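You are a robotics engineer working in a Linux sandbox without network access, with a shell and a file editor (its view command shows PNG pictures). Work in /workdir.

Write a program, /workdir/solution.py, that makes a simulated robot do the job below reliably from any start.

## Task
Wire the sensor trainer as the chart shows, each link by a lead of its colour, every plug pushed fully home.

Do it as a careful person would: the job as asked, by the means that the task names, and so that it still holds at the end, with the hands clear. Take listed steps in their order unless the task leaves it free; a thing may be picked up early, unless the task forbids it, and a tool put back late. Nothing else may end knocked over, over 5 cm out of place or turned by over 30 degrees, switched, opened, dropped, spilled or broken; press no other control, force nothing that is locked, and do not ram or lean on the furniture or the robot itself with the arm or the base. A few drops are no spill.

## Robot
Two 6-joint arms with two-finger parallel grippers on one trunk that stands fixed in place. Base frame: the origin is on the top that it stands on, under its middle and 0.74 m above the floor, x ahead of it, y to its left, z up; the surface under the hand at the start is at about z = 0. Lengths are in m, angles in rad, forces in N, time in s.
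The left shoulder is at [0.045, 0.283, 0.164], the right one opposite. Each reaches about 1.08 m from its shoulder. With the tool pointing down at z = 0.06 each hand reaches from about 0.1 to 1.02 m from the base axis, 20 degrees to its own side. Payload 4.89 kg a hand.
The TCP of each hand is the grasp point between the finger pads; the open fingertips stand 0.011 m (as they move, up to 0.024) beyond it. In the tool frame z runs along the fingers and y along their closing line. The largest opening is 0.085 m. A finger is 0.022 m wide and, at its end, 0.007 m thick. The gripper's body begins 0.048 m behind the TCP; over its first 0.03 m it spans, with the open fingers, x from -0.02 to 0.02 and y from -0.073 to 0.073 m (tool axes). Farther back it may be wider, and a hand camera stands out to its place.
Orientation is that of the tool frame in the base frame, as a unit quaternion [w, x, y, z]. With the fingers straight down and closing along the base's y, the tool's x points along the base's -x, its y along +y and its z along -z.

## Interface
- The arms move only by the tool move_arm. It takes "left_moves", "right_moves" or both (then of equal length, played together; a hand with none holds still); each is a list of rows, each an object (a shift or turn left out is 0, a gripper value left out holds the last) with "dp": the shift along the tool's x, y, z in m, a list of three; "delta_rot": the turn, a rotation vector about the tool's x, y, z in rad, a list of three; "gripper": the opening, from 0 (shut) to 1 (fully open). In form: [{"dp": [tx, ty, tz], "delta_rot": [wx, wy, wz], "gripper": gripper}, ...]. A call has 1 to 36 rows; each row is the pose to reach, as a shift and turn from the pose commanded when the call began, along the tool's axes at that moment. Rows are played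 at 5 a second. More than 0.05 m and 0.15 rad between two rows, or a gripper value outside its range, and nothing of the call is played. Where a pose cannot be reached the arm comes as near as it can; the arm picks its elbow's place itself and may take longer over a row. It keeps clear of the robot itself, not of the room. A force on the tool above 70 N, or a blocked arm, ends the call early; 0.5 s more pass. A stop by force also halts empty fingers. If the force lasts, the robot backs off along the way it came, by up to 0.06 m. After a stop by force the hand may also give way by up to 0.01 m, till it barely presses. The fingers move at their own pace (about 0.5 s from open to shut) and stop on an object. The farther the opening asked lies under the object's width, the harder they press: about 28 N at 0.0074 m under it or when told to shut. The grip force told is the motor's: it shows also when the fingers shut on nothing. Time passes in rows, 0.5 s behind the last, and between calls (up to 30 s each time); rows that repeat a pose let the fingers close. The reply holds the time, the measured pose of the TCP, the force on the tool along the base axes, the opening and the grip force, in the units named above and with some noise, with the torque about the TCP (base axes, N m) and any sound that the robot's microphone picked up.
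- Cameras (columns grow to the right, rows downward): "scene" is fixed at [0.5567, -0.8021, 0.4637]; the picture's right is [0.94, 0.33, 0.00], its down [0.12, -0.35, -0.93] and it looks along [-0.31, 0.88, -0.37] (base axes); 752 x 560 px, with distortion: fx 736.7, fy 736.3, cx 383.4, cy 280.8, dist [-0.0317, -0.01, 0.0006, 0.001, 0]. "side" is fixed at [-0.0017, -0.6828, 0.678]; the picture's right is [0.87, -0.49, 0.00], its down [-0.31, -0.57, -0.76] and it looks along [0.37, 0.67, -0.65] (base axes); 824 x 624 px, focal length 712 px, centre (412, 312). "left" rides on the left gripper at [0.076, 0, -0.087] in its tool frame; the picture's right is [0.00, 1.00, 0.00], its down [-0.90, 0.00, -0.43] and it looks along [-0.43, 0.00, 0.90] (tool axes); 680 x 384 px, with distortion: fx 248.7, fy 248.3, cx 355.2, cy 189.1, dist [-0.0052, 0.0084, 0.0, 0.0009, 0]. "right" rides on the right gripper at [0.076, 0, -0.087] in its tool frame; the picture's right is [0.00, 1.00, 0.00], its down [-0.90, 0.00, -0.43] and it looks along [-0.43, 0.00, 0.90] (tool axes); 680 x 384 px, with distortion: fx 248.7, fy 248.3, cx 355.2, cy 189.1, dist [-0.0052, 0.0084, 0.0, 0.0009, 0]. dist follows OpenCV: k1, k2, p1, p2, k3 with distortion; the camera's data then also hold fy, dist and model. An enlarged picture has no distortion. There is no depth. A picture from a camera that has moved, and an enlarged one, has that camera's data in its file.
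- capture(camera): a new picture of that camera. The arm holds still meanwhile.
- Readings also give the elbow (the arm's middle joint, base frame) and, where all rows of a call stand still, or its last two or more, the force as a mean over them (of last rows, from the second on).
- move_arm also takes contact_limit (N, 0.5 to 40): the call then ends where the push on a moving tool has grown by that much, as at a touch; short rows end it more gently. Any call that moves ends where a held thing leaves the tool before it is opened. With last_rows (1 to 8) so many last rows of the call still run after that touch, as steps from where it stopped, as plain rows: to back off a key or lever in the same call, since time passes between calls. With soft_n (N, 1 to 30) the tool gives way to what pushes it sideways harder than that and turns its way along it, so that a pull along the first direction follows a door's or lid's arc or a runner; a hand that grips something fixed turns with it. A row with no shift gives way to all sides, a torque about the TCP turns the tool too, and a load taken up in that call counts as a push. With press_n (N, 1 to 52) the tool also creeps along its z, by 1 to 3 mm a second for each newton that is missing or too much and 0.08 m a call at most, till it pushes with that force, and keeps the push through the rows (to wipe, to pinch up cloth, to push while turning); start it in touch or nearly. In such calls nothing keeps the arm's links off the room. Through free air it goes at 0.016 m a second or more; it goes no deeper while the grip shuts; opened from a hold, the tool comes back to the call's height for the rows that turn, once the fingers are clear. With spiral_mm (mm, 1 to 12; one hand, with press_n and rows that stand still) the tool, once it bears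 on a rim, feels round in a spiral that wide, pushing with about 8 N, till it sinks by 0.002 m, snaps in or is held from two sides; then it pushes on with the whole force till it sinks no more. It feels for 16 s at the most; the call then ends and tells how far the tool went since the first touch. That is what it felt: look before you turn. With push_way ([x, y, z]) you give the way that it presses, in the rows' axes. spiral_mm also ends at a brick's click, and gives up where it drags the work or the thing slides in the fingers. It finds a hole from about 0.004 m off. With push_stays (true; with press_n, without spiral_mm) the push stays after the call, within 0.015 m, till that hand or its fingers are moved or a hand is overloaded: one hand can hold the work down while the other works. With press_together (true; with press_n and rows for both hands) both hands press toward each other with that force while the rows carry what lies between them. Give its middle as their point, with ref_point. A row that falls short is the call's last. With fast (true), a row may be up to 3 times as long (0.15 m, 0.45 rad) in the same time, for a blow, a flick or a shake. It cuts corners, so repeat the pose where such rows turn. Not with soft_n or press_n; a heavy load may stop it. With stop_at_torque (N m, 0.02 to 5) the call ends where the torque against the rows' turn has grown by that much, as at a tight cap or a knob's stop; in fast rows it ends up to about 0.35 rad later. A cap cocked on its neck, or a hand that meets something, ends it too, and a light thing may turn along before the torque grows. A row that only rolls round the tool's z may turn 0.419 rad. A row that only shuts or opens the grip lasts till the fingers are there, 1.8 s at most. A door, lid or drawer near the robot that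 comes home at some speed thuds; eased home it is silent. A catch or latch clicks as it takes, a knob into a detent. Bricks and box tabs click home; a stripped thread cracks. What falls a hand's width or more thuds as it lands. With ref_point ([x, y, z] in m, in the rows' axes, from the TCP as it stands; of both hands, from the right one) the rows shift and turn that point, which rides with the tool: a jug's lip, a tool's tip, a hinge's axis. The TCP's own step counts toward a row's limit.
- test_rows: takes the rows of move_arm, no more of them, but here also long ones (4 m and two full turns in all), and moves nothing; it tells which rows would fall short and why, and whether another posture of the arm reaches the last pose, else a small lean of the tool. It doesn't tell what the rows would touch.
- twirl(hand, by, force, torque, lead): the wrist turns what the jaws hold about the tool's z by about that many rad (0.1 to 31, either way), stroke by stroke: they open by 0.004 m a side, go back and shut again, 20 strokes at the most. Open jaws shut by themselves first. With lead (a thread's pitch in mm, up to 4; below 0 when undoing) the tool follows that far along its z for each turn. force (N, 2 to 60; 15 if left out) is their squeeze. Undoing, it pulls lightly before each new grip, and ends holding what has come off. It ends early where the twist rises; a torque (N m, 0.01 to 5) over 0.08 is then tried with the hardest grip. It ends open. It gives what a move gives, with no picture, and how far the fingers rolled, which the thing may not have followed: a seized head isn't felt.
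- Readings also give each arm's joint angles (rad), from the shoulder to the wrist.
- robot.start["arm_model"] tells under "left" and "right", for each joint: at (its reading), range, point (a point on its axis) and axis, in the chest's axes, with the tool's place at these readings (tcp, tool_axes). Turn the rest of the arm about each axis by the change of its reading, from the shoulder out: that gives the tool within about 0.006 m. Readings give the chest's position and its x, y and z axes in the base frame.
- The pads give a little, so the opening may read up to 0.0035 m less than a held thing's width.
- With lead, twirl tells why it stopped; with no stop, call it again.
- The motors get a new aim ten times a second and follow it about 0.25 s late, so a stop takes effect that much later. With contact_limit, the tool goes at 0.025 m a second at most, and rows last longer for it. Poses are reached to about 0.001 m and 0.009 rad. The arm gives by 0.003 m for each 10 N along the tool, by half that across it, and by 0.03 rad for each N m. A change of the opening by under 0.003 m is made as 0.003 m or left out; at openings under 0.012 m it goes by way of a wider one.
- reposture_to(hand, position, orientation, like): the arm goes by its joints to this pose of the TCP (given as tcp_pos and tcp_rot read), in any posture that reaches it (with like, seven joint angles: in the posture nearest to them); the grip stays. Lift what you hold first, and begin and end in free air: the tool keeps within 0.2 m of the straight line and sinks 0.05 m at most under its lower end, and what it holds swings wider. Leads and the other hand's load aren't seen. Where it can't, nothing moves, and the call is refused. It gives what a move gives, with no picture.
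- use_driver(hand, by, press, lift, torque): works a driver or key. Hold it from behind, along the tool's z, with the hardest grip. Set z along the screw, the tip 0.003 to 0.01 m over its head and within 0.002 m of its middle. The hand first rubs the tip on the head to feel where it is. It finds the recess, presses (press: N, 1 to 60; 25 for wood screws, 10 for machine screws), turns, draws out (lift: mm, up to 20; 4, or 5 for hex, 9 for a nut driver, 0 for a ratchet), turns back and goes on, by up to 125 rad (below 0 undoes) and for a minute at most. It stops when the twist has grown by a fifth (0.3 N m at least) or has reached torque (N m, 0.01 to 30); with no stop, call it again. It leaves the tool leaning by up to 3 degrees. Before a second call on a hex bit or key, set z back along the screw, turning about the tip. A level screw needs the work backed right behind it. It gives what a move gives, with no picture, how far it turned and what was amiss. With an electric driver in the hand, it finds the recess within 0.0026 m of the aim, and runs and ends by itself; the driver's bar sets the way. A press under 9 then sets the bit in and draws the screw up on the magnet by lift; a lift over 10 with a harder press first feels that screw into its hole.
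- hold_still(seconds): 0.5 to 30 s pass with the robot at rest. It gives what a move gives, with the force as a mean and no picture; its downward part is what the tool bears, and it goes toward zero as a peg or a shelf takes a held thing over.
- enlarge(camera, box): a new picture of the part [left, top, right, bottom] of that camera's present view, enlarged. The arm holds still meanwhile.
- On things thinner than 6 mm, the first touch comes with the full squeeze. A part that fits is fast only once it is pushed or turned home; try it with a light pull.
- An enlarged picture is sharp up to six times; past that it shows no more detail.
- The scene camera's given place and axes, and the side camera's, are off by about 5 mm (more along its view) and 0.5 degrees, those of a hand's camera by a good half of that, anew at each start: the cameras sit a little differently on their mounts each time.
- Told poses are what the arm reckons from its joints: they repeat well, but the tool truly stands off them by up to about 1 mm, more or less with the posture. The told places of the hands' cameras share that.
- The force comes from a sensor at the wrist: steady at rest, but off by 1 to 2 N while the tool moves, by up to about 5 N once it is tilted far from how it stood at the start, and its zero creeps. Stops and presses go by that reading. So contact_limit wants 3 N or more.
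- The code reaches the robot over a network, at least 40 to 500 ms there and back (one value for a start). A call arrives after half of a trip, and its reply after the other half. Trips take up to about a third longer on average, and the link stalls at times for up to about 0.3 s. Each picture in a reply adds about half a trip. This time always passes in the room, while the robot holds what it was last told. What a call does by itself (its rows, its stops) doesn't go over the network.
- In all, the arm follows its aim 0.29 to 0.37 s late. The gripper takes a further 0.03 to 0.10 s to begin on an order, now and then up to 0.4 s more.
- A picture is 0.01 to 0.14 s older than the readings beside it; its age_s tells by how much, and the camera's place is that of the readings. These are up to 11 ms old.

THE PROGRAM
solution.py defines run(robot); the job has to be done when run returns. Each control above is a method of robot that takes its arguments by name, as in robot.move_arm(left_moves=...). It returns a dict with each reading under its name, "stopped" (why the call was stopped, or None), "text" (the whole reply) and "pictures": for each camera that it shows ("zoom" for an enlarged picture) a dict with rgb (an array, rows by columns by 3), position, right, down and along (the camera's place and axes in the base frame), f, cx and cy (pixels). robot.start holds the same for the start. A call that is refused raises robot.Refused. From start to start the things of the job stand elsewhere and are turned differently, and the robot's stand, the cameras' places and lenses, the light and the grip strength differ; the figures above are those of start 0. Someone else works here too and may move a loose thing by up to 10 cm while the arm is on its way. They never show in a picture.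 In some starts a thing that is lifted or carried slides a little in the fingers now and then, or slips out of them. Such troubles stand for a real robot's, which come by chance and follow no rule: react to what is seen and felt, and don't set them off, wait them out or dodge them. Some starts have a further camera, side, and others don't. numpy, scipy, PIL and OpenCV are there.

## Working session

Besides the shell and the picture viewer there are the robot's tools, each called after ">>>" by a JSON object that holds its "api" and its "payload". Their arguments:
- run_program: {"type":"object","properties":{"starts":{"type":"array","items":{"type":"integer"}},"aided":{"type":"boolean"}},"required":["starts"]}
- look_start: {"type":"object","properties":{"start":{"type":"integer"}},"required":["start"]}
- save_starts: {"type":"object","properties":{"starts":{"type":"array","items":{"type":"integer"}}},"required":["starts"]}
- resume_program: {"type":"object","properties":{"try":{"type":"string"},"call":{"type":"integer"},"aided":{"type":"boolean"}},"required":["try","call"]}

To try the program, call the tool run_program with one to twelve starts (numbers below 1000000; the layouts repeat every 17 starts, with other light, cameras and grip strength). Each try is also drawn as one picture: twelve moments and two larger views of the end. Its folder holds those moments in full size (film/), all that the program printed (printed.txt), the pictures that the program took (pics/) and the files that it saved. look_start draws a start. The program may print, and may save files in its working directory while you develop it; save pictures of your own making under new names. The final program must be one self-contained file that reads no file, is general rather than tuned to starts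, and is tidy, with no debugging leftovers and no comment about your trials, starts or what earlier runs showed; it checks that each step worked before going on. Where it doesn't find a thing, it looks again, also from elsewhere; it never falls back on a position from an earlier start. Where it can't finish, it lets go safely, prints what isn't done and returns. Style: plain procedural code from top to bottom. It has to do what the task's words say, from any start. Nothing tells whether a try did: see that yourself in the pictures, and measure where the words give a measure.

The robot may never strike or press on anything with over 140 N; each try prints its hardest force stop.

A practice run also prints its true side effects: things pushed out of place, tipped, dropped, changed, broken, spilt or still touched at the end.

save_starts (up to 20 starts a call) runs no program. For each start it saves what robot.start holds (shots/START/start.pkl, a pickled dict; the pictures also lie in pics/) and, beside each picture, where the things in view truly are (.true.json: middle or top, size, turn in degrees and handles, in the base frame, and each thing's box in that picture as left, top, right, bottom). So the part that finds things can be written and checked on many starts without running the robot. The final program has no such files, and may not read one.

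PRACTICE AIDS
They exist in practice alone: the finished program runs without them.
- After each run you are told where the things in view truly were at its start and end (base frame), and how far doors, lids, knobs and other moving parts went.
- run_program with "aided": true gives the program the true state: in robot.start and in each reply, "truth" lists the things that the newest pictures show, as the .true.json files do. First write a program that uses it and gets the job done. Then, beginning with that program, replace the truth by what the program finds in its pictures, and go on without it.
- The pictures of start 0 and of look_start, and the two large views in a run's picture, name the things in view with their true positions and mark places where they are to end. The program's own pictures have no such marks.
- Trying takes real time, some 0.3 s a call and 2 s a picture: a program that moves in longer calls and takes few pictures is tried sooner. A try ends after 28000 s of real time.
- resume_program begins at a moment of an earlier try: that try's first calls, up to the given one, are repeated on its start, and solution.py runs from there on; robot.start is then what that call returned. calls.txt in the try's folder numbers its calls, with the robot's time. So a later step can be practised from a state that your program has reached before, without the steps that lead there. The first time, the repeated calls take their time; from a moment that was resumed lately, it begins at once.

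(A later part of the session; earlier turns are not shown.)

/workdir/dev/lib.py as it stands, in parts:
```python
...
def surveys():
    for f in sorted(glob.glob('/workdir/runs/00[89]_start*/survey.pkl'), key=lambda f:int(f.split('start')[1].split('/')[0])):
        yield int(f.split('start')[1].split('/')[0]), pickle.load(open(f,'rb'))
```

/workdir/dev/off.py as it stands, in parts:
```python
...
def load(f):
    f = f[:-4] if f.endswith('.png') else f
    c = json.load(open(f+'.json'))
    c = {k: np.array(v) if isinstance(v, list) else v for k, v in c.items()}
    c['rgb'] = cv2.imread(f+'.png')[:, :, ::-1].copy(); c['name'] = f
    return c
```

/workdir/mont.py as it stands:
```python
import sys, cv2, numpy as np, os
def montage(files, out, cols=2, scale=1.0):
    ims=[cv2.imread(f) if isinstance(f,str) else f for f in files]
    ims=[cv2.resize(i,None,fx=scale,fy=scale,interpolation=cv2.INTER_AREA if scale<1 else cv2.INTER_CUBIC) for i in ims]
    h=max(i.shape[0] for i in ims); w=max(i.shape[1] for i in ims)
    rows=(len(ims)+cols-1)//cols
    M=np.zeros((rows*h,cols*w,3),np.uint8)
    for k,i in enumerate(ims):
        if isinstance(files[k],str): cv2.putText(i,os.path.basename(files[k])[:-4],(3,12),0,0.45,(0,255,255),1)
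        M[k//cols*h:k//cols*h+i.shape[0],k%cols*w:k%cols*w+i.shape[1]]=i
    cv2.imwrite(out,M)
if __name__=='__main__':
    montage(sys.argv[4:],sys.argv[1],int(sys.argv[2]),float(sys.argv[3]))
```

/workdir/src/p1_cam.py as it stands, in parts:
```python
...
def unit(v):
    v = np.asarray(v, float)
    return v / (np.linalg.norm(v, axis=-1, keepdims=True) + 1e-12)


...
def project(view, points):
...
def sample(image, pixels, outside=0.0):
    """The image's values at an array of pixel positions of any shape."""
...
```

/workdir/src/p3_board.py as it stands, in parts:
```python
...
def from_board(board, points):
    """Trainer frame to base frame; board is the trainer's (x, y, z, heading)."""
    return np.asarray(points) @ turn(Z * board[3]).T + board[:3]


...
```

```bash
cd /workdir && cat src/p3_board.py src/p4_leads.py
```

```text
# ---------------------------------------------------------------- the trainer

def from_board(board, points):
    """Trainer frame to base frame; board is the trainer's (x, y, z, heading)."""
    return np.asarray(points) @ turn(Z * board[3]).T + board[:3]


def to_board(board, points):
    return (points - board[:3]) @ turn(Z * board[3])


def socket_place(board, name):
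    return from_board(board, (*SOCKETS[name], DECK))


def ring_likeness(view, grid, pitch):
    """How much each point of a level grid looks like the middle of a socket's ring."""
    image = sample(view["rgb"].min(2).astype(np.float32), project(view, grid))
    image += np.indices(image.shape).sum(0) % 2
    reach = int(0.013 / pitch)
    radius = np.hypot(*np.mgrid[-reach:reach + 1, -reach:reach + 1]) * pitch
    ring = np.exp(-((radius - (RING_INNER + RING_OUTER) / 2) / 0.002) ** 2).astype(np.float32)
    return np.pad(cv2.matchTemplate(image, ring, cv2.TM_CCOEFF_NORMED), reach)


def find_board(view):
    """The trainer's rough pose from the pattern of its sockets, or None."""
    pitch = 0.0015
    grid = level_grid(np.arange(0.15, 0.75, pitch), np.arange(-0.6, 0.6, pitch), DECK)
    rings = np.clip(ring_likeness(view, grid, pitch), 0, 1) ** 2
    rings = cv2.GaussianBlur(cv2.dilate(rings, np.ones((5, 5))), (0, 0), 1)
    best, board = 4.0, None
    for heading in np.radians(np.arange(-30, 30.1, 0.5)):
        steps = np.round(SOCKET_POINTS @ turn(Z * heading).T / pitch).astype(int)
        total = sum(np.roll(rings, (-i, -j), (0, 1)) for i, j, _ in steps)
        if total.max() > best:
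            best = total.max()
            board = np.r_[grid.reshape(-1, 3)[total.argmax(), :2], 0.0, heading]
    return board


def find_ring(view, guess):
    """The middle of the socket ring near the guess, at the guess's height, or None."""
    pitch = 0.0005
    span = np.arange(-46, 47) * pitch
    grid = level_grid(guess[0] + span, guess[1] + span, guess[2])
    likeness = ring_likeness(view, grid, pitch)
    if likeness.max() < 0.6:
        return None
    middle = grid.reshape(-1, 3)[likeness.argmax()]
    angles = np.arange(64) * np.pi / 32
    rays = np.column_stack([np.cos(angles), np.sin(angles), np.zeros(64)])
    radii = RING_OUTER + np.arange(-36, 37) * 5e-5
    profiles = sample(view["rgb"].min(2).astype(np.float32),
                      project(view, middle + rays[:, None] * radii[:, None]))
    edge = radii[ndimage.gaussian_filter1d(profiles, 6, order=1).argmin(1)]
    terms = np.column_stack([rays[:, :2], np.ones(64), np.cos(2 * angles), np.sin(2 * angles)])
    weight = np.ones(64)
    for _ in range(6):
        fit = np.linalg.lstsq(terms * weight[:, None], edge * weight, rcond=None)[0]
        weight = 1 / np.hypot(1, (terms @ fit - edge) / 1.5e-4)
    return middle + [fit[0], fit[1], 0.0]


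def fit_mount(pictures, board):
    """The camera's mount error and the trainer's pose that best explain the rings seen."""
    guess = np.r_[np.zeros(6), board]
    for _ in range(2):
        seen = []
        for picture in pictures:
            view = as_view(picture, guess[:6])
            rings = [find_ring(view, place) for place in from_board(guess[6:], SOCKET_POINTS)]
            found = [i for i, ring in enumerate(rings) if ring is not None]
            if len(found) >= 3:
                seen.append((picture, found, project(view, np.array([rings[i] for i in found]))))
        if len(seen) < 4:
            raise Trouble("too few of the trainer's sockets are seen")

        def misfit(state):
            errors = [project(as_view(picture, state[:6]),
                              from_board(state[6:], SOCKET_POINTS[found])) - pixels
                      for picture, found, pixels in seen]
            return np.r_[np.concatenate(errors).ravel(), state[:6] * 30]

        guess = least_squares(misfit, guess, x_scale=1e-3, loss="soft_l1", f_scale=0.25).x
    return guess[:6], guess[6:]


def seek_board(job, hand):
    for x, y in ((0.40, 0.0), (0.36, -0.15), (0.36, 0.12), (0.28, 0.0)):
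        eye = np.array([x, -y * SIDE[hand], 0.42])
        move(job, hand, [viewing_pose(job, hand, eye, eye * [1, 1, 0], above=0.0)], FULL_OPEN)
        board = find_board(look(job, hand))
        if board is not None:
            return board
    raise Trouble("the trainer is not found")


def calibrate(job, hand, board):
    """Looks at the sockets from all round and fits this hand's camera and the trainer."""
    pictures = []
    for eye, heading in (((0.0, 0.0, 0.29), 0.0), ((-0.06, 0.13, 0.27), 0.5),
                         ((-0.20, 0.08, 0.19), 0.0), ((-0.20, -0.08, 0.19), 0.0),
                         ((-0.06, -0.13, 0.27), -0.5), ((-0.09, 0.0, 0.27), -0.9 * SIDE[hand])):
        pose = viewing_pose(job, hand, from_board(board, eye), socket_place(board, "IN 2"),
                            board[3] + heading, above=0.1)
        move(job, hand, [pose], FULL_OPEN, rest=2)
        pictures.append(snap(job, hand))
    job["fix"][hand], job["board"][hand] = fit_mount(pictures, board)


# ---------------------------------------------------------------- seeing the leads

def prepare(view, grey, pose, opening):
    """Adds colour maps to a view, and the part of it that the hand leaves open."""
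    image = cv2.GaussianBlur(view["rgb"].astype(np.float32), (0, 0), 0.6) / np.float32(grey)
    hue, _, value = cv2.split(cv2.cvtColor(image, cv2.COLOR_RGB2HSV))
    strength = np.clip(((value - image.min(2)) / (value + 0.12) - 0.1) / 0.5, 0, 1)
    for colour, (middle, width) in HUES.items():
        off = np.abs((hue - middle + 180) % 360 - 180)
        view[colour] = strength * np.clip(2 - off / width, 0, 1)
    view["value"] = value
    view["open"] = np.ones(value.shape, np.float32)
    for corners in part_corners(hand_parts(opening)[:9]):
        outline = project(view, corners.reshape(-1, 3) @ pose[1].T + pose[0])
        cv2.fillConvexPoly(view["open"], cv2.convexHull(outline.round().astype(np.int32)), 0)
    view["open"] = cv2.erode(view["open"], np.ones((5, 5)))
    return view


def pixel_rays(view, pixels):
    plain = dict(view, eye=np.zeros(3), axes=np.eye(3))
    rays = np.concatenate([(pixels - view["centre"]) / view["f"], pixels[..., :1] * 0 + 1], -1)
    for _ in range(3):
        rays[..., :2] += (pixels - project(plain, rays)) / view["f"]
    return unit(rays @ view["axes"].T)


def body_candidates(views, colour):
    """Points that show as a thick spot of the colour from all sides."""
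    blurred = [cv2.GaussianBlur(view[colour], (0, 0), 0.009 * view["f"][0]) for view in views]
    found = []
    for view in views:
        depth = cv2.distanceTransform((view[colour] > 0.5).astype(np.uint8), cv2.DIST_L2, 5)
        smooth = cv2.GaussianBlur(depth, (0, 0), 1.0)
        rows, columns = np.nonzero((smooth >= cv2.dilate(smooth, np.ones((5, 5)))) & (depth > 2))
        rays = pixel_rays(view, np.column_stack([columns, rows]).astype(float))
        reach = (np.arange(0.006, 0.17, 0.002) - view["eye"][2]) / np.minimum(rays[:, 2:], -0.1)
        points = view["eye"] + rays[:, None] * reach[..., None]
        radius = (depth[rows, columns] * (rays @ view["axes"][:, 2]))[:, None] * reach / view["f"][0]
        seen = np.array([sample(other["open"], project(other, points)) for other in views])
        spot = np.array([sample(b, project(other, points)) for other, b in zip(views, blurred)])
        score = (seen * spot).sum(0) / (seen.sum(0) + 0.5)
        score *= (radius > 0.0045) & (radius < 0.0125) & (seen.sum(0) > 1.5)
        found += [(s.max(), p[s.argmax()]) for s, p in zip(score, points) if s.max() > 0.55]
    kept = []
    for _, point in sorted(found, key=lambda item: -item[0]):
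        if all(length(point - other) > 0.009 for other in kept):
            kept.append(point)
    return kept


def plug_cover(eye, rays, middle, axis, soft):
    """How far a plug's nose, collar and coloured part show along each ray.

    middle is the middle of its body; axis points to its tip, and may be a stack of trials.
    """
    offset = eye - middle
    cosine = axis @ rays.T
    sine = np.sqrt(np.maximum(1 - cosine ** 2, 1e-6))
    aside = np.abs(np.cross(offset, axis) @ rays.T) / sine
    ahead = ((axis @ offset)[..., None] - cosine * (rays @ offset)) / sine

    def piece(start, end, radius):
        bulge = np.sqrt(np.maximum(radius ** 2 - aside ** 2, 0)) * np.abs(cosine)
        within = (end - start) / 2 * sine + bulge
        within -= np.abs(ahead - (BODY_MIDDLE - (start + end) / 2) * sine)
        return np.clip(0.5 + (radius - aside) / soft, 0, 1) * np.clip(0.5 + within / soft, 0, 1)

    nose, collar = piece(0.0, NOSE_END, NOSE_RADIUS), piece(NOSE_END, COLLAR_END, BODY_RADIUS)
    body = np.minimum(piece(COLLAR_END, BODY_END, BODY_RADIUS)
                      + piece(BODY_END, PLUG_END, BOOT_RADIUS), 1)
    facing = cosine < 0
    return (np.where(facing, nose, nose * (1 - collar) * (1 - body)),
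            np.where(facing, collar * (1 - nose), collar * (1 - body)),
            np.where(facing, body * (1 - collar), body))


def plug_evidence(view, colour, centre, pitch):
    """Rays round a point, with what speaks for a nose, a collar and a body along each."""
    first, second = normals(unit(centre - view["eye"]))
    span = np.arange(-0.033, 0.033, pitch)
    points = centre + span[:, None, None] * first + span[None, :, None] * second
    pixels = project(view, points)
    seen, tint = sample(view["open"], pixels), sample(view[colour], pixels)
    value = sample(view["value"], pixels, 1.0)
    size = int(0.016 / pitch) | 1
    around = cv2.morphologyEx(np.minimum(value, 1.2), cv2.MORPH_CLOSE,
                              cv2.getStructuringElement(cv2.MORPH_ELLIPSE, (size, size)))
    dark = np.clip((0.62 - (value + 0.05) / (around + 0.05)) / 0.25, -1, 1)
    dark *= np.clip(around / 0.5, 0, 1)
    weights = np.array([dark - tint, 0.2 - 1.2 * tint, 2 * tint - 1]) * seen * pitch ** 2
    inside = np.hypot(span[:, None], span) < 0.033
    return (view["eye"], unit(points[inside] - view["eye"]), weights[:, inside],
            seen[inside] * pitch ** 2)


def plug_score(evidence, middle, axis, soft):
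    return sum(sum(part @ weight for part, weight
                   in zip(plug_cover(eye, rays, middle, axis, soft), weights))
               for eye, rays, weights, _ in evidence)


def climb(evidence, middle, axis, soft, step):
    """Improves a plug's pose by ever smaller steps."""
    best = plug_score(evidence, middle, axis, soft)
    while step > soft / 12:
        first, second = normals(axis)
        trials = [(way, 0 * way) for way in (axis, first, second)]
        trials += [(-0.3 * way, way / 0.02) for way in (first, second)]
        start = best
        for (shift, swing), size in itertools.product(trials, (step, -step)):
            trial = middle + shift * size, unit(axis + swing * size)
            score = plug_score(evidence, *trial, soft)
            if score > best:
                best, (middle, axis) = score, trial
        if best <= start + 1e-8:
            step /= 2
    return middle, axis


def make_plug(evidence, colour, middle, axis, soft):
    """A plug with its likeness: the mean evidence for its nose, collar and body."""
    total, area = np.zeros(3), np.full(3, 2e-5)
    for eye, rays, weights, seen in evidence:
        cover = np.array(plug_cover(eye, rays, middle, axis, soft))
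        total += (cover * weights).sum(1)
        area += cover @ seen
    return {"colour": colour, "middle": middle, "axis": axis, "socket": None,
            "likeness": total / area}


def along_plug(plug, from_tip):
    return plug["middle"] + np.multiply.outer(BODY_MIDDLE - from_tip, plug["axis"])


def fit_plug(views, colour, middle):
    evidence = [plug_evidence(view, colour, middle, 0.002) for view in views]
    index = np.arange(240) + 0.5
    height, angle = 1 - index / 120, index * np.pi * (3 - np.sqrt(5))
    ring = np.sqrt(1 - height ** 2)
    axes = np.column_stack([ring * np.cos(angle), ring * np.sin(angle), height])
    axis = axes[plug_score(evidence, middle, axes, 0.003).argmax()]
    evidence = [plug_evidence(view, colour, middle + 0.006 * axis, 0.0013) for view in views]
    return make_plug(evidence, colour, *climb(evidence, middle, axis, 0.0025, 0.002), 0.001)


def cable_maps(views, colour):
    """For each view, how unlike the middle of a cable of that colour each pixel is."""
    maps = []
    for view in views:
        off = cv2.distanceTransform((view[colour] < 0.3).astype(np.uint8), cv2.DIST_L2, 5)
        smooth = cv2.GaussianBlur(view[colour], (0, 0), 0.7)
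        crest = smooth / (cv2.dilate(smooth, np.ones((5, 5))) + 0.05)
        maps.append(0.6 * np.minimum(off * 100 / view["f"][0], 1) + 0.4 * (1 - crest))
    return maps


def cable_cost(views, maps, points):
    pixels = [project(view, points) for view in views]
    seen = np.array([sample(view["open"], p) for view, p in zip(views, pixels)])
    cost = seen * np.array([sample(image, p) for image, p in zip(maps, pixels)])
    return (cost.sum(0) - 0.4 * cost.max(0) + 0.15) / (np.maximum(seen.sum(0) - 0.4, 0) + 0.3)


def trace_cable(views, maps, plug, others):
    """Follows the cable from a plug; gives the best way to each other plug, with its cost."""
    angles = np.r_[0, np.arange(6) * np.pi / 3, np.arange(8) * np.pi / 4]
    bends = np.r_[0, [0.2] * 6, [0.46] * 8]
    places, ways, costs = along_plug(plug, PLUG_END)[None], -plug["axis"][None], np.zeros(1)
    paths = places[:, None]
    best = [(np.inf, None)] * len(others)
    for count in range(1, int(1.12 * CABLE_LENGTH / TRACE_STEP)):
        first, second = normals(ways)
        aside = np.cos(angles)[:, None] * first[:, None] + np.sin(angles)[:, None] * second[:, None]
        ways = (np.cos(bends)[:, None] * ways[:, None] + np.sin(bends)[:, None] * aside)
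        parents = np.repeat(np.arange(len(places)), len(bends))
        ends = places[parents] + TRACE_STEP * ways.reshape(-1, 3)
        ends[:, 2] = np.maximum(ends[:, 2], CABLE_RADIUS)
        ways = unit(ends - places[parents])
        places = places[parents] + TRACE_STEP * ways
        costs = (costs[:, None] + 1.2 * bends ** 2).ravel() + cable_cost(views, maps, places)
        order = costs.argsort()
        cells = np.c_[places[order] / 0.003, ways[order] * 2].round() @ 512.0 ** np.r_[2, 3, 4, 0, 0.5, 1]
        keep = order[np.sort(np.unique(cells, return_index=True)[1])[:700]]
        places, ways, costs = places[keep], ways[keep], costs[keep]
        paths = np.concatenate([paths[parents[keep]], places[:, None]], 1)
        stretch = count * TRACE_STEP / CABLE_LENGTH
        for index, other in enumerate(others if stretch > 0.5 else []):
            total = (costs / stretch + length(places - along_plug(other, PLUG_END)) / 0.003
                     + 3 * (1 - ways @ other["axis"]) + LENW * (stretch - 1) ** 2)
            if total.min() < best[index][0]:
                best[index] = (total.min(), paths[total.argmin()])
    return best
```

```bash
cd /workdir && cat dev/e6.py dev/lib.py dev/t.py; ls runs | tail -30
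```

```text
import pickle, time
def run(robot):
    job = {"robot": robot, "reading": robot.start, "lens": {}, "mount": {}, "fix": {}, "board": {}}
    for hand in SIDE:
        lens = job["lens"][hand] = as_view(robot.start["pictures"][hand])
        position, axes = tool_pose(job, hand)
        job["mount"][hand] = ((lens["eye"] - position) @ axes, axes.T @ lens["axes"])
        job["fix"][hand] = np.zeros(6)
    t0 = time.time()
    mv = robot.move_arm
    def logged(**k):
        r = mv(**k)
        extra = [l for l in r['text'].split('\n') if not l.startswith(('left_', 'right_', 'chest', 'time_s')) and 'joints allow' not in l]
        if extra: print(r['time_s'], r['left_tcp_pos'], r['right_tcp_pos'], extra)
        return r
    robot.move_arm = logged
    park(job, "left")
    board = seek_board(job, "right")
    out = {}
    for hand in ("right", "left"):
        calibrate(job, hand, board)
        board = job["board"][hand]
        print(hand, np.round(job["fix"][hand]*1000, 1), np.round(board*1000, 1))
        y = board[1] + 0.15*SIDE[hand]; views = []
        for ex, ey, ez in ((0.0, 0.0, 0.38), (-0.15, 0.14, 0.34), (-0.24, 0.0, 0.30), (-0.15, -0.14, 0.34)):
            eye = np.array([board[0]+ex, y+ey, ez])
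            move(job, hand, [viewing_pose(job, hand, eye, np.array([board[0]-0.14, y, 0]), above=0.12)], rest=1)
            r = robot.capture(camera=hand)
            views.append(as_view(r['pictures'][hand], job['fix'][hand])); views[-1]['truth'] = r.get('truth')
        out[hand] = views
        if hand == 'left':
            ch = []
            mid = from_board(board, [0.18, 0, 0.13])
            move(job, hand, [viewing_pose(job, hand, from_board(board, [-0.13, 0, 0.31]), mid, above=0.25)], rest=1)
            ch.append(look(job, hand))
            out['chart'] = ch
        park(job, hand)
    out['job'] = {k: v for k, v in job.items() if k not in ('robot', 'reading')}
    pickle.dump(out, open('survey.pkl', 'wb'))
    print('real', time.time()-t0, time.ctime())
import glob, pickle, sys, time, os
sys.path.insert(0,'/workdir')
from mont import montage
for _f in sorted(glob.glob('/workdir/src/p*.py')):
    exec(compile(open(_f).read(), _f, 'exec'))
def surveys():
    for f in sorted(glob.glob('/workdir/runs/00[89]_start*/survey.pkl'), key=lambda f:int(f.split('start')[1].split('/')[0])):
        yield int(f.split('start')[1].split('/')[0]), pickle.load(open(f,'rb'))
from lib import *
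for s,o in list(surveys())[:4]:
  for h in ('left','right'):
    job=o['job']; b=job['board'][h]
    g=from_board(b,level_grid(np.arange(-0.3,-0.06,0.01),np.arange(-0.3,0.3,0.01),0.))
    grey=np.median(np.concatenate([sample(v['rgb'],project(v,g)).reshape(-1,3) for v in o[h][:2]]),0)
    views=[]
    for v in o[h]:
        off,m=job['mount'][h]; fix=job['fix'][h]
        ax=v['axes']@turn(fix[3:]).T@m.T; p=v['eye']-ax@(off+m@fix[:3])
        views.append(prepare(v,grey,(p,ax),0.085))
    for col in (('yellow',) if h=='left' else ('blue','red')):
        t=time.time()
        pl=[fit_plug(views,col,c) for c in body_candidates(views,col)]
        print(s,h,col,len(pl),round(time.time()-t,1))
        good=[]
        for p in pl:
            c=along_plug(p,0.0225); tr=min([t for t in v['truth'] if 'plug' in t['name']],key=lambda t:length(c-t['centre']))
            ok=p['likeness'][0]>0.2 and p['likeness'][2]>0.5 and p['likeness'][1]>-0.1
            if s<2: print('  ',ok,(c*1000).round(),round(np.degrees(np.arctan2(-p['axis'][1],-p['axis'][0]))),round(np.degrees(np.arcsin(p['axis'][2]))),p['likeness'].round(2), (((c-tr['centre'])*1000).round(1),tr['yaw']+90) if length(c-tr['centre'])<0.015 else '')
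            if ok: good.append(p)
        maps=cable_maps(views,col); t=time.time()
        for p in good:
            r=trace_cable(views,maps,p,good); print('    ',[(round(float(c),1),len(pa)*5-5) for c,pa in r if c<20],end='')
        print('  t',round(time.time()-t,1))
002_start0
003_start0
004_start0
005_start0
006_start0
008_start0
008_start1
008_start5
009_start10
009_start11
009_start13
009_start15
009_start2
009_start4
009_start6
009_start7
009_start9
```

View /workdir/start0/pics/000_side.png

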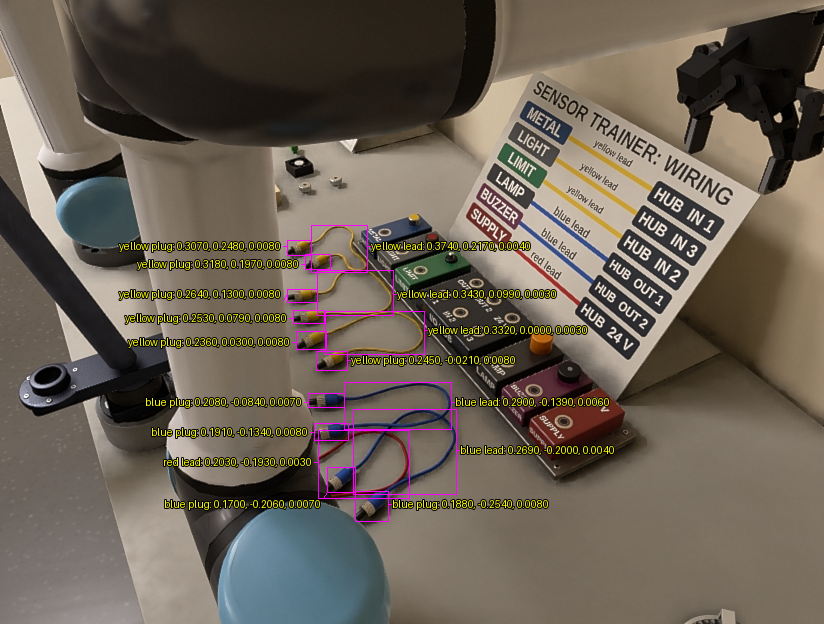

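```bash
cd /workdir && cat mont.py dev/base.py dev/e5.py; ls shots; cat shots/0/pics/*side*.true.json | head -c 3000; python3 -c "
from mont import montage
import glob
fs=[]
for s in range(17):
    g=glob.glob(f'shots/{s}/pics/*scene.png'); fs+=g
print(len(fs))
"; python3 mont.py tmp/all.png 4 0.6 $(for s in 0 1 2 3 4 5 6 7 8 9 10 11 12 13 14 15 16; do ls shots/$s/pics/*scene.png; done)
```

```text
import sys, cv2, numpy as np, os
def montage(files, out, cols=2, scale=1.0):
    ims=[cv2.imread(f) if isinstance(f,str) else f for f in files]
    ims=[cv2.resize(i,None,fx=scale,fy=scale,interpolation=cv2.INTER_AREA if scale<1 else cv2.INTER_CUBIC) for i in ims]
    h=max(i.shape[0] for i in ims); w=max(i.shape[1] for i in ims)
    rows=(len(ims)+cols-1)//cols
    M=np.zeros((rows*h,cols*w,3),np.uint8)
    for k,i in enumerate(ims):
        if isinstance(files[k],str): cv2.putText(i,os.path.basename(files[k])[:-4],(3,12),0,0.45,(0,255,255),1)
        M[k//cols*h:k//cols*h+i.shape[0],k%cols*w:k%cols*w+i.shape[1]]=i
    cv2.imwrite(out,M)
if __name__=='__main__':
    montage(sys.argv[4:],sys.argv[1],int(sys.argv[2]),float(sys.argv[3]))
import numpy as np, pickle, time, cv2
from scipy.spatial.transform import Rotation as Rot

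def pose(r, h):
    q = r[h+'_tcp_rot']
    return np.array(r[h+'_tcp_pos'], float), Rot.from_quat([q[1], q[2], q[3], q[0]]).as_matrix()

DOWN = np.diag([-1., 1, -1])
def ori(pitch, yaw=0, roll=0):
    return Rot.from_euler('z', yaw).as_matrix() @ Rot.from_euler('x', roll).as_matrix() @ Rot.from_euler('y', pitch).as_matrix() @ DOWN
S = {}
def init(robot):
    S['robot'] = robot; S['r'] = robot.start
    for h in ('left', 'right'): S[h] = pose(robot.start, h)
def show(h, tag=''):
    r = S['r']; p, R = pose(r, h); pc, Rc = S[h]
    extra = [l for l in r['text'].split('\n') if not l.startswith(('left_', 'right_', 'chest', 'time_s')) and 'joints allow' not in l]
    print(tag, r['time_s'], h, p, 'err', np.round((p-pc)*1000, 1), np.round(Rot.from_matrix(R@Rc.T).as_rotvec(), 3), 'F', r[h+'_wrist_force'], 'T', r[h+'_torque'], 'w', r[h+'_gripper_width'], r[h+'_gripper_force'], 'stop', r['stopped'], extra)
def go(h, p=None, R=None, g=None, step=0.04, tag='go', hold=0, **kw):
    p0, R0 = S[h]
    p = p0 if p is None else np.array(p, float); R = R0 if R is None else R
    dp = R0.T @ (p - p0); w = Rot.from_matrix(R0.T @ R).as_rotvec()
    n = int(max(np.linalg.norm(dp)/step, np.linalg.norm(w)/0.13)) + 1
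    rows = [dict(dp=list(dp*(i+1)/n), delta_rot=list(w*(i+1)/n)) for i in range(n)]
    rows += [dict(rows[-1]) for _ in range(hold)]
    if g is not None:
        for x in rows: x['gripper'] = g/0.085
    S['r'] = S['robot'].move_arm(**{h+'_moves': rows}, **kw)
    S[h] = (p, R)
    show(h, tag)
    if S['r']['stopped'] or 'press_n' in kw: S[h] = pose(S['r'], h)
    return S['r']
def project(c, P):
    d = np.asarray(P) - c['position']; z = d @ c['along']
    return np.stack([c['cx'] + c['f']*(d @ c['right'])/z, c['cy'] + c['f']*(d @ c['down'])/z], -1)
def cap(cam):
    r = S['robot'].capture(camera=cam); S['truth'] = r.get('truth'); return r['pictures'][cam]
def handcam(h):
    p, R = pose(S['r'], h)
    return dict(position=p+R@[0.076, 0, -0.087], right=R[:, 1], down=R@[-0.903, 0, -0.43], along=R@[-0.43, 0, 0.903], f=248.7, cx=355.2, cy=189.1)
def zoom(h, P, k):
    u, v = project(handcam(h), P); w, hh = 680/k, 384/k
    u = np.clip(u, w/2, 680-w/2); v = np.clip(v, hh/2, 384-hh/2)
    r = S['robot'].enlarge(camera=h, box=[int(u-w/2), int(v-hh/2), int(u+w/2), int(v+hh/2)]); S['truth'] = r.get('truth')
    return r['pictures']['zoom']
def camat(P, R, dist):
    return np.array(P) - R@np.array([-0.43, 0, 0.903])*dist - R@[0.076, 0, -0.087]
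def plugs():
    for t in S['truth']:
        if t['name'].startswith('yellow p') and t['centre'][1] < 0.07: print('   ', t['centre'], t['yaw'], t.get('tilt'))
def run(robot):
    init(robot)
    h = 'right'
    go(h, [0.40, -0.30, 0.25], ori(0.44), g=0.026)
    c = np.array([0.245, -0.021, 0.0075]); yaw = np.radians(9)
    d = -np.array([np.cos(yaw), np.sin(yaw), 0])
    R = ori(0.785, yaw)
    corner = R@[-0.011, 0, 0.0235]
    p = c - d*0.006 - corner; p[2] = 0.0256
    go(h, p+[0,0,0.04], R, hold=2)
    go(h, p, R, step=0.01, hold=2)
    go(h, g=0.0)
    tip = R.T@(c + d*0.0225 - pose(S['r'],h)[0]); tip[1] = 0
    go(h, p+[0,0,0.05], R, step=0.01)
    R2 = ori(-0.785)
    sock = np.array([0.4286, -0.0545, 0.042])
    go(h, sock+[-0.08,0,0.03]-R2@tip, R2, step=0.02)
    for off, tilt, spiral in (([0,0,0],0,0), ([0,0,0],0,1), ([0.0015,0,0],0,0), ([0.003,0,0],0,1), ([-0.003,0.002,0],0,1), ([0,0,0],0.15,1), ([0,0,0],-0.15,1)):
        print('=====', off, tilt, spiral)
        R2 = ori(-0.785+tilt)
        go(h, sock+off+[0,0,0.012]-R2@tip, R2, step=0.02)
        go(h, sock+off+[0,0,0.002]-R2@tip, R2, step=0.01, hold=2)
        zoom(h, sock+[0,0,0.02], 3.5); plugs()
        way = list(R2.T@[0,0,-1])
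        if spiral: go(h, hold=3, press_n=24, spiral_mm=5, push_way=way)
        else: go(h, hold=10, press_n=24, push_way=way)
        zoom(h, sock+[0,0,0.02], 3.5); plugs()
        for k in range(6):
            go(h, S[h][0]+[0,0,0.002], hold=2)
        go(h, S[h][0]+[0,0,0.01], hold=2)
0
1
10
100
1001
11
12
13
14
15
16
17
18
19
2
20002
3
300003
4
5
54321
6
7
8
9
999999
{"time_s": 0.0, "things": [{"name": "yellow lead", "centre": [0.374, 0.217, 0.004], "corners": [[0.327, 0.252, 0.007], [0.362, 0.148, 0.007], [0.38, 0.149, 0.005], [0.394, 0.281, 0.002]], "top_z": 0.007, "box": [311, 225, 367, 272]}, {"name": "yellow plug", "centre": [0.307, 0.248, 0.008], "size": [0.015, 0.015, 0.045], "yaw": -78.0, "tilt": 90, "foot_top_z": [0.0, 0.015], "box": [287, 240, 311, 255]}, {"name": "yellow plug", "centre": [0.318, 0.197, 0.008], "size": [0.015, 0.015, 0.045], "yaw": -78.0, "tilt": 90, "foot_top_z": [0.0, 0.015], "box": [305, 254, 330, 269]}, {"name": "yellow lead", "centre": [0.343, 0.099, 0.003], "corners": [[0.273, 0.075, 0.007], [0.368, 0.048, 0.002], [0.379, 0.141, 0.002], [0.284, 0.125, 0.007]], "top_z": 0.007, "box": [317, 270, 393, 315]}, {"name": "yellow plug", "centre": [0.264, 0.13, 0.008], "size": [0.015, 0.015, 0.045], "yaw": -102.0, "tilt": 90, "foot_top_z": [0.0, 0.015], "box": [287, 289, 317, 302]}, {"name": "yellow plug", "centre": [0.253, 0.079, 0.008], "size": [0.015, 0.015, 0.045], "yaw": -102.0, "tilt": 90, "foot_top_z": [0.0, 0.015], "box": [293, 310, 324, 323]}, {"name": "yellow lead", "centre": [0.332, 0.0, 0.003], "corners": [[0.256, 0.033, 0.007], [0.265, -0.017, 0.007], [0.377, -0.038, 0.002], [0.369, 0.031, 0.002]], "top_z": 0.007, "box": [325, 311, 424, 354]}, {"name": "yellow plug", "centre": [0.236, 0.03, 0.008], "size": [0.015, 0.015, 0.045],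 "yaw": -80.0, "tilt": 90, "foot_top_z": [0.0, 0.015], "box": [296, 331, 326, 349]}, {"name": "yellow plug", "centre": [0.245, -0.021, 0.008], "size": [0.015, 0.015, 0.045], "yaw": -81.0, "tilt": 90, "foot_top_z": [0.0, 0.015], "box": [316, 351, 347, 370]}, {"name": "blue lead", "centre": [0.29, -0.139, 0.006], "corners": [[0.211, -0.139, 0.009], [0.328, -0.18, 0.009], [0.347, -0.129, 0.002], [0.228, -0.091, 0.007]], "top_z": 0.012, "box": [344, 382, 451, 429]}, {"name": "blue plug", "centre": [0.208, -0.084, 0.007], "size": [0.015, 0.015, 0.045], "yaw": -109.0, "tilt": 90, "foot_top_z": [-0.001, 0.016], "box": [308, 393, 344, 407]}, {"name": "blue plug", "centre": [0.191, -0.134, 0.008], "size": [0.015, 0.015, 0.045], "yaw": -104.0, "tilt": 87, "foot_top_z": [-0.002, 0.018], "box": [314, 423, 348, 440]}, {"name": "blue lead", "centre": [0.269, -0.2, 0.004], "corners": [[0.19, -0.199, 0.007], [0.207, -0.248, 0.007], [0.324, -0.209, 0.002], [0.308, -0.157, 0.004]], "top_z": 0.007, "box": [353, 409, 456, 494]}, {"name": "blue plug", "centre": [0.17, -0.206, 0.007], "size": [0.015, 0.015, 0.045], "yaw": -72.0, "tilt": 90, "foot_top_z": [-0.001, 0.016], "box": [327, 467, 355, 492]}, {"name": "blue plug", "centre": [0.188, -0.254, 0.008], "size": [0.015, 0.015, 0.045], "yaw": -73.0, "tilt": 90, "foot_top_z": [0.0, 0.015], "box": [355, 491, 388, 521]}, {"name": "red lead", "centre": [0.203, -0.193, 0.003], "corners": [[0.127, -0.216, 0.007], [0.244, -0.229, 0.002], [0.251, -0.166, 0.002], [0.131, -0.164, 0.007]], "top_z": 0.007, "box": [318, 430, 409, 49817
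```

View /workdir/tmp/all.png

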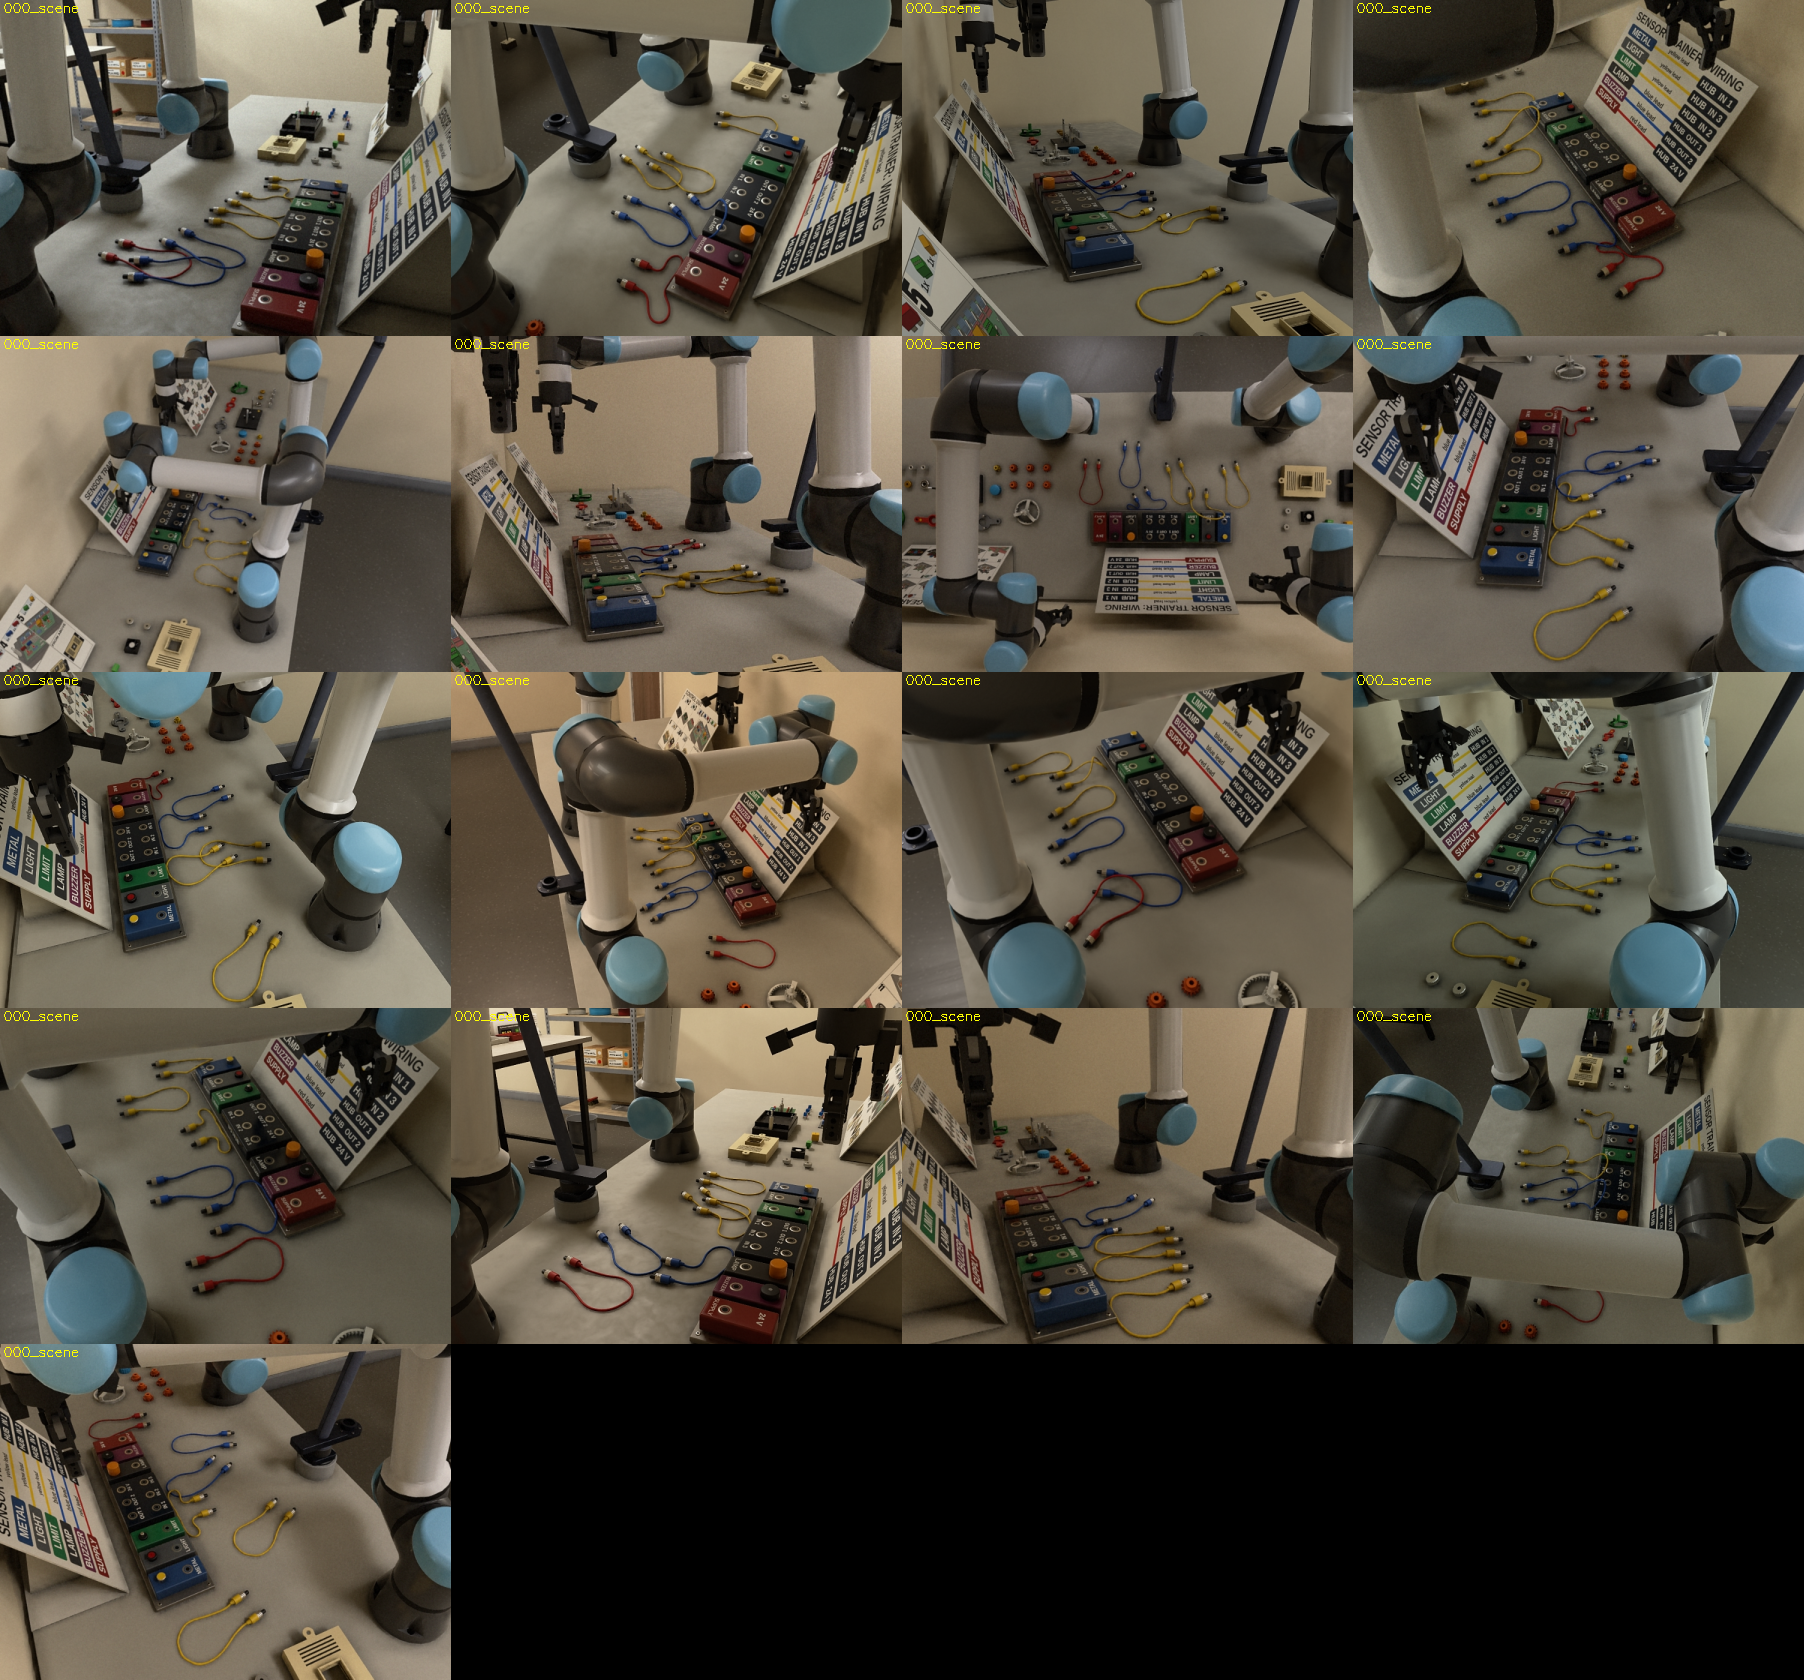

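```bash
cd /workdir && cat > dev/t2.py <<'EOF'
from lib import *
ims=[]
for s,o in surveys():
    v=o['chart'][0]; b=o['job']['board']['left']
    u=np.arange(0.32,-0.02,-0.001); y=np.arange(0.23,-0.23,-0.001)
    P=np.array([0.105,0,0])+u[:,None,None]*unit([0.15,0,0.26])+y[None,:,None]*Y
    ims.append(sample(v['rgb'],project(v,from_board(b,P)))[...,::-1].copy())
ims.append(cv2.imread('/workdir/shots/3/pics/000_scene.png')[:340,292:])
montage(ims,'/workdir/tmp/c.png',4,0.8)
EOF
cd dev && python3 t2.py
```

```text
(no output)
```

View /workdir/tmp/c.png

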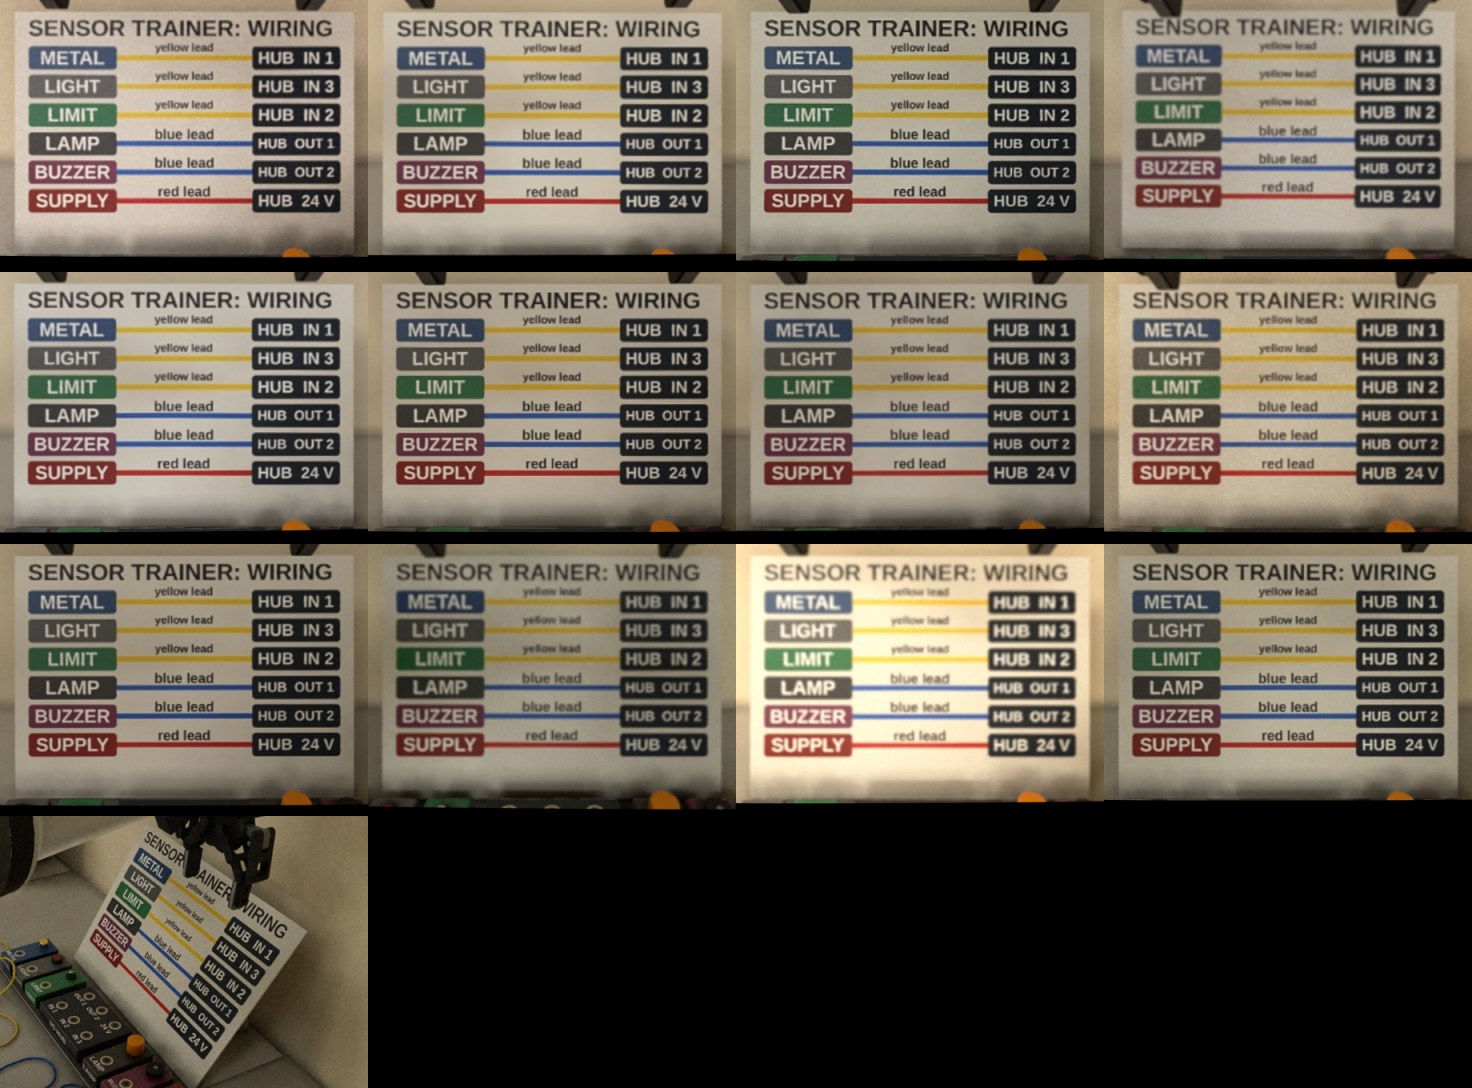

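```bash
cd /workdir && python3 -c "
import cv2,glob,json
for f in sorted(glob.glob('runs/00[2-6]_start0/pics/*zoom*.png'))[::6]:
    j=json.load(open(f[:-4]+'.json')); print(f,cv2.imread(f).shape, {k:j[k] for k in j if k in('f','cx','cy','box')})
"; cat > dev/t2.py <<'EOF'
from lib import *
ims=[]
for s,o in surveys():
    if s==4:
        for h in ('left','right'):
            ims+=[v['rgb'][...,::-1].copy() for v in o[h]]
montage(ims,'/workdir/tmp/c.png',2,1)
EOF
cd dev && python3 t2.py
```

```text
runs/002_start0/pics/004_zoom.png (385, 680, 3) {'f': 496.9, 'cx': 370.9, 'cy': 186.6}
runs/003_start0/pics/019_zoom.png (385, 680, 3) {'f': 745.3, 'cx': 362.0, 'cy': 168.5}
runs/003_start0/pics/040_zoom.png (385, 680, 3) {'f': 1482.9, 'cx': 347.3, 'cy': 479.8}
runs/004_start0/pics/007_zoom.png (385, 680, 3) {'f': 866.6, 'cx': 346.2, 'cy': 42.4}
runs/004_start0/pics/025_zoom.png (385, 680, 3) {'f': 866.6, 'cx': 342.8, 'cy': 59.9}
runs/005_start0/pics/006_zoom.png (385, 680, 3) {'f': 745.8, 'cx': 341.0, 'cy': 195.7}
runs/006_start0/pics/027_zoom.png (385, 680, 3) {'f': 867.7, 'cx': 341.0, 'cy': 28.2}
runs/006_start0/pics/072_zoom.png (385, 680, 3) {'f': 871.1, 'cx': 355.0, 'cy': 67.9}
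```

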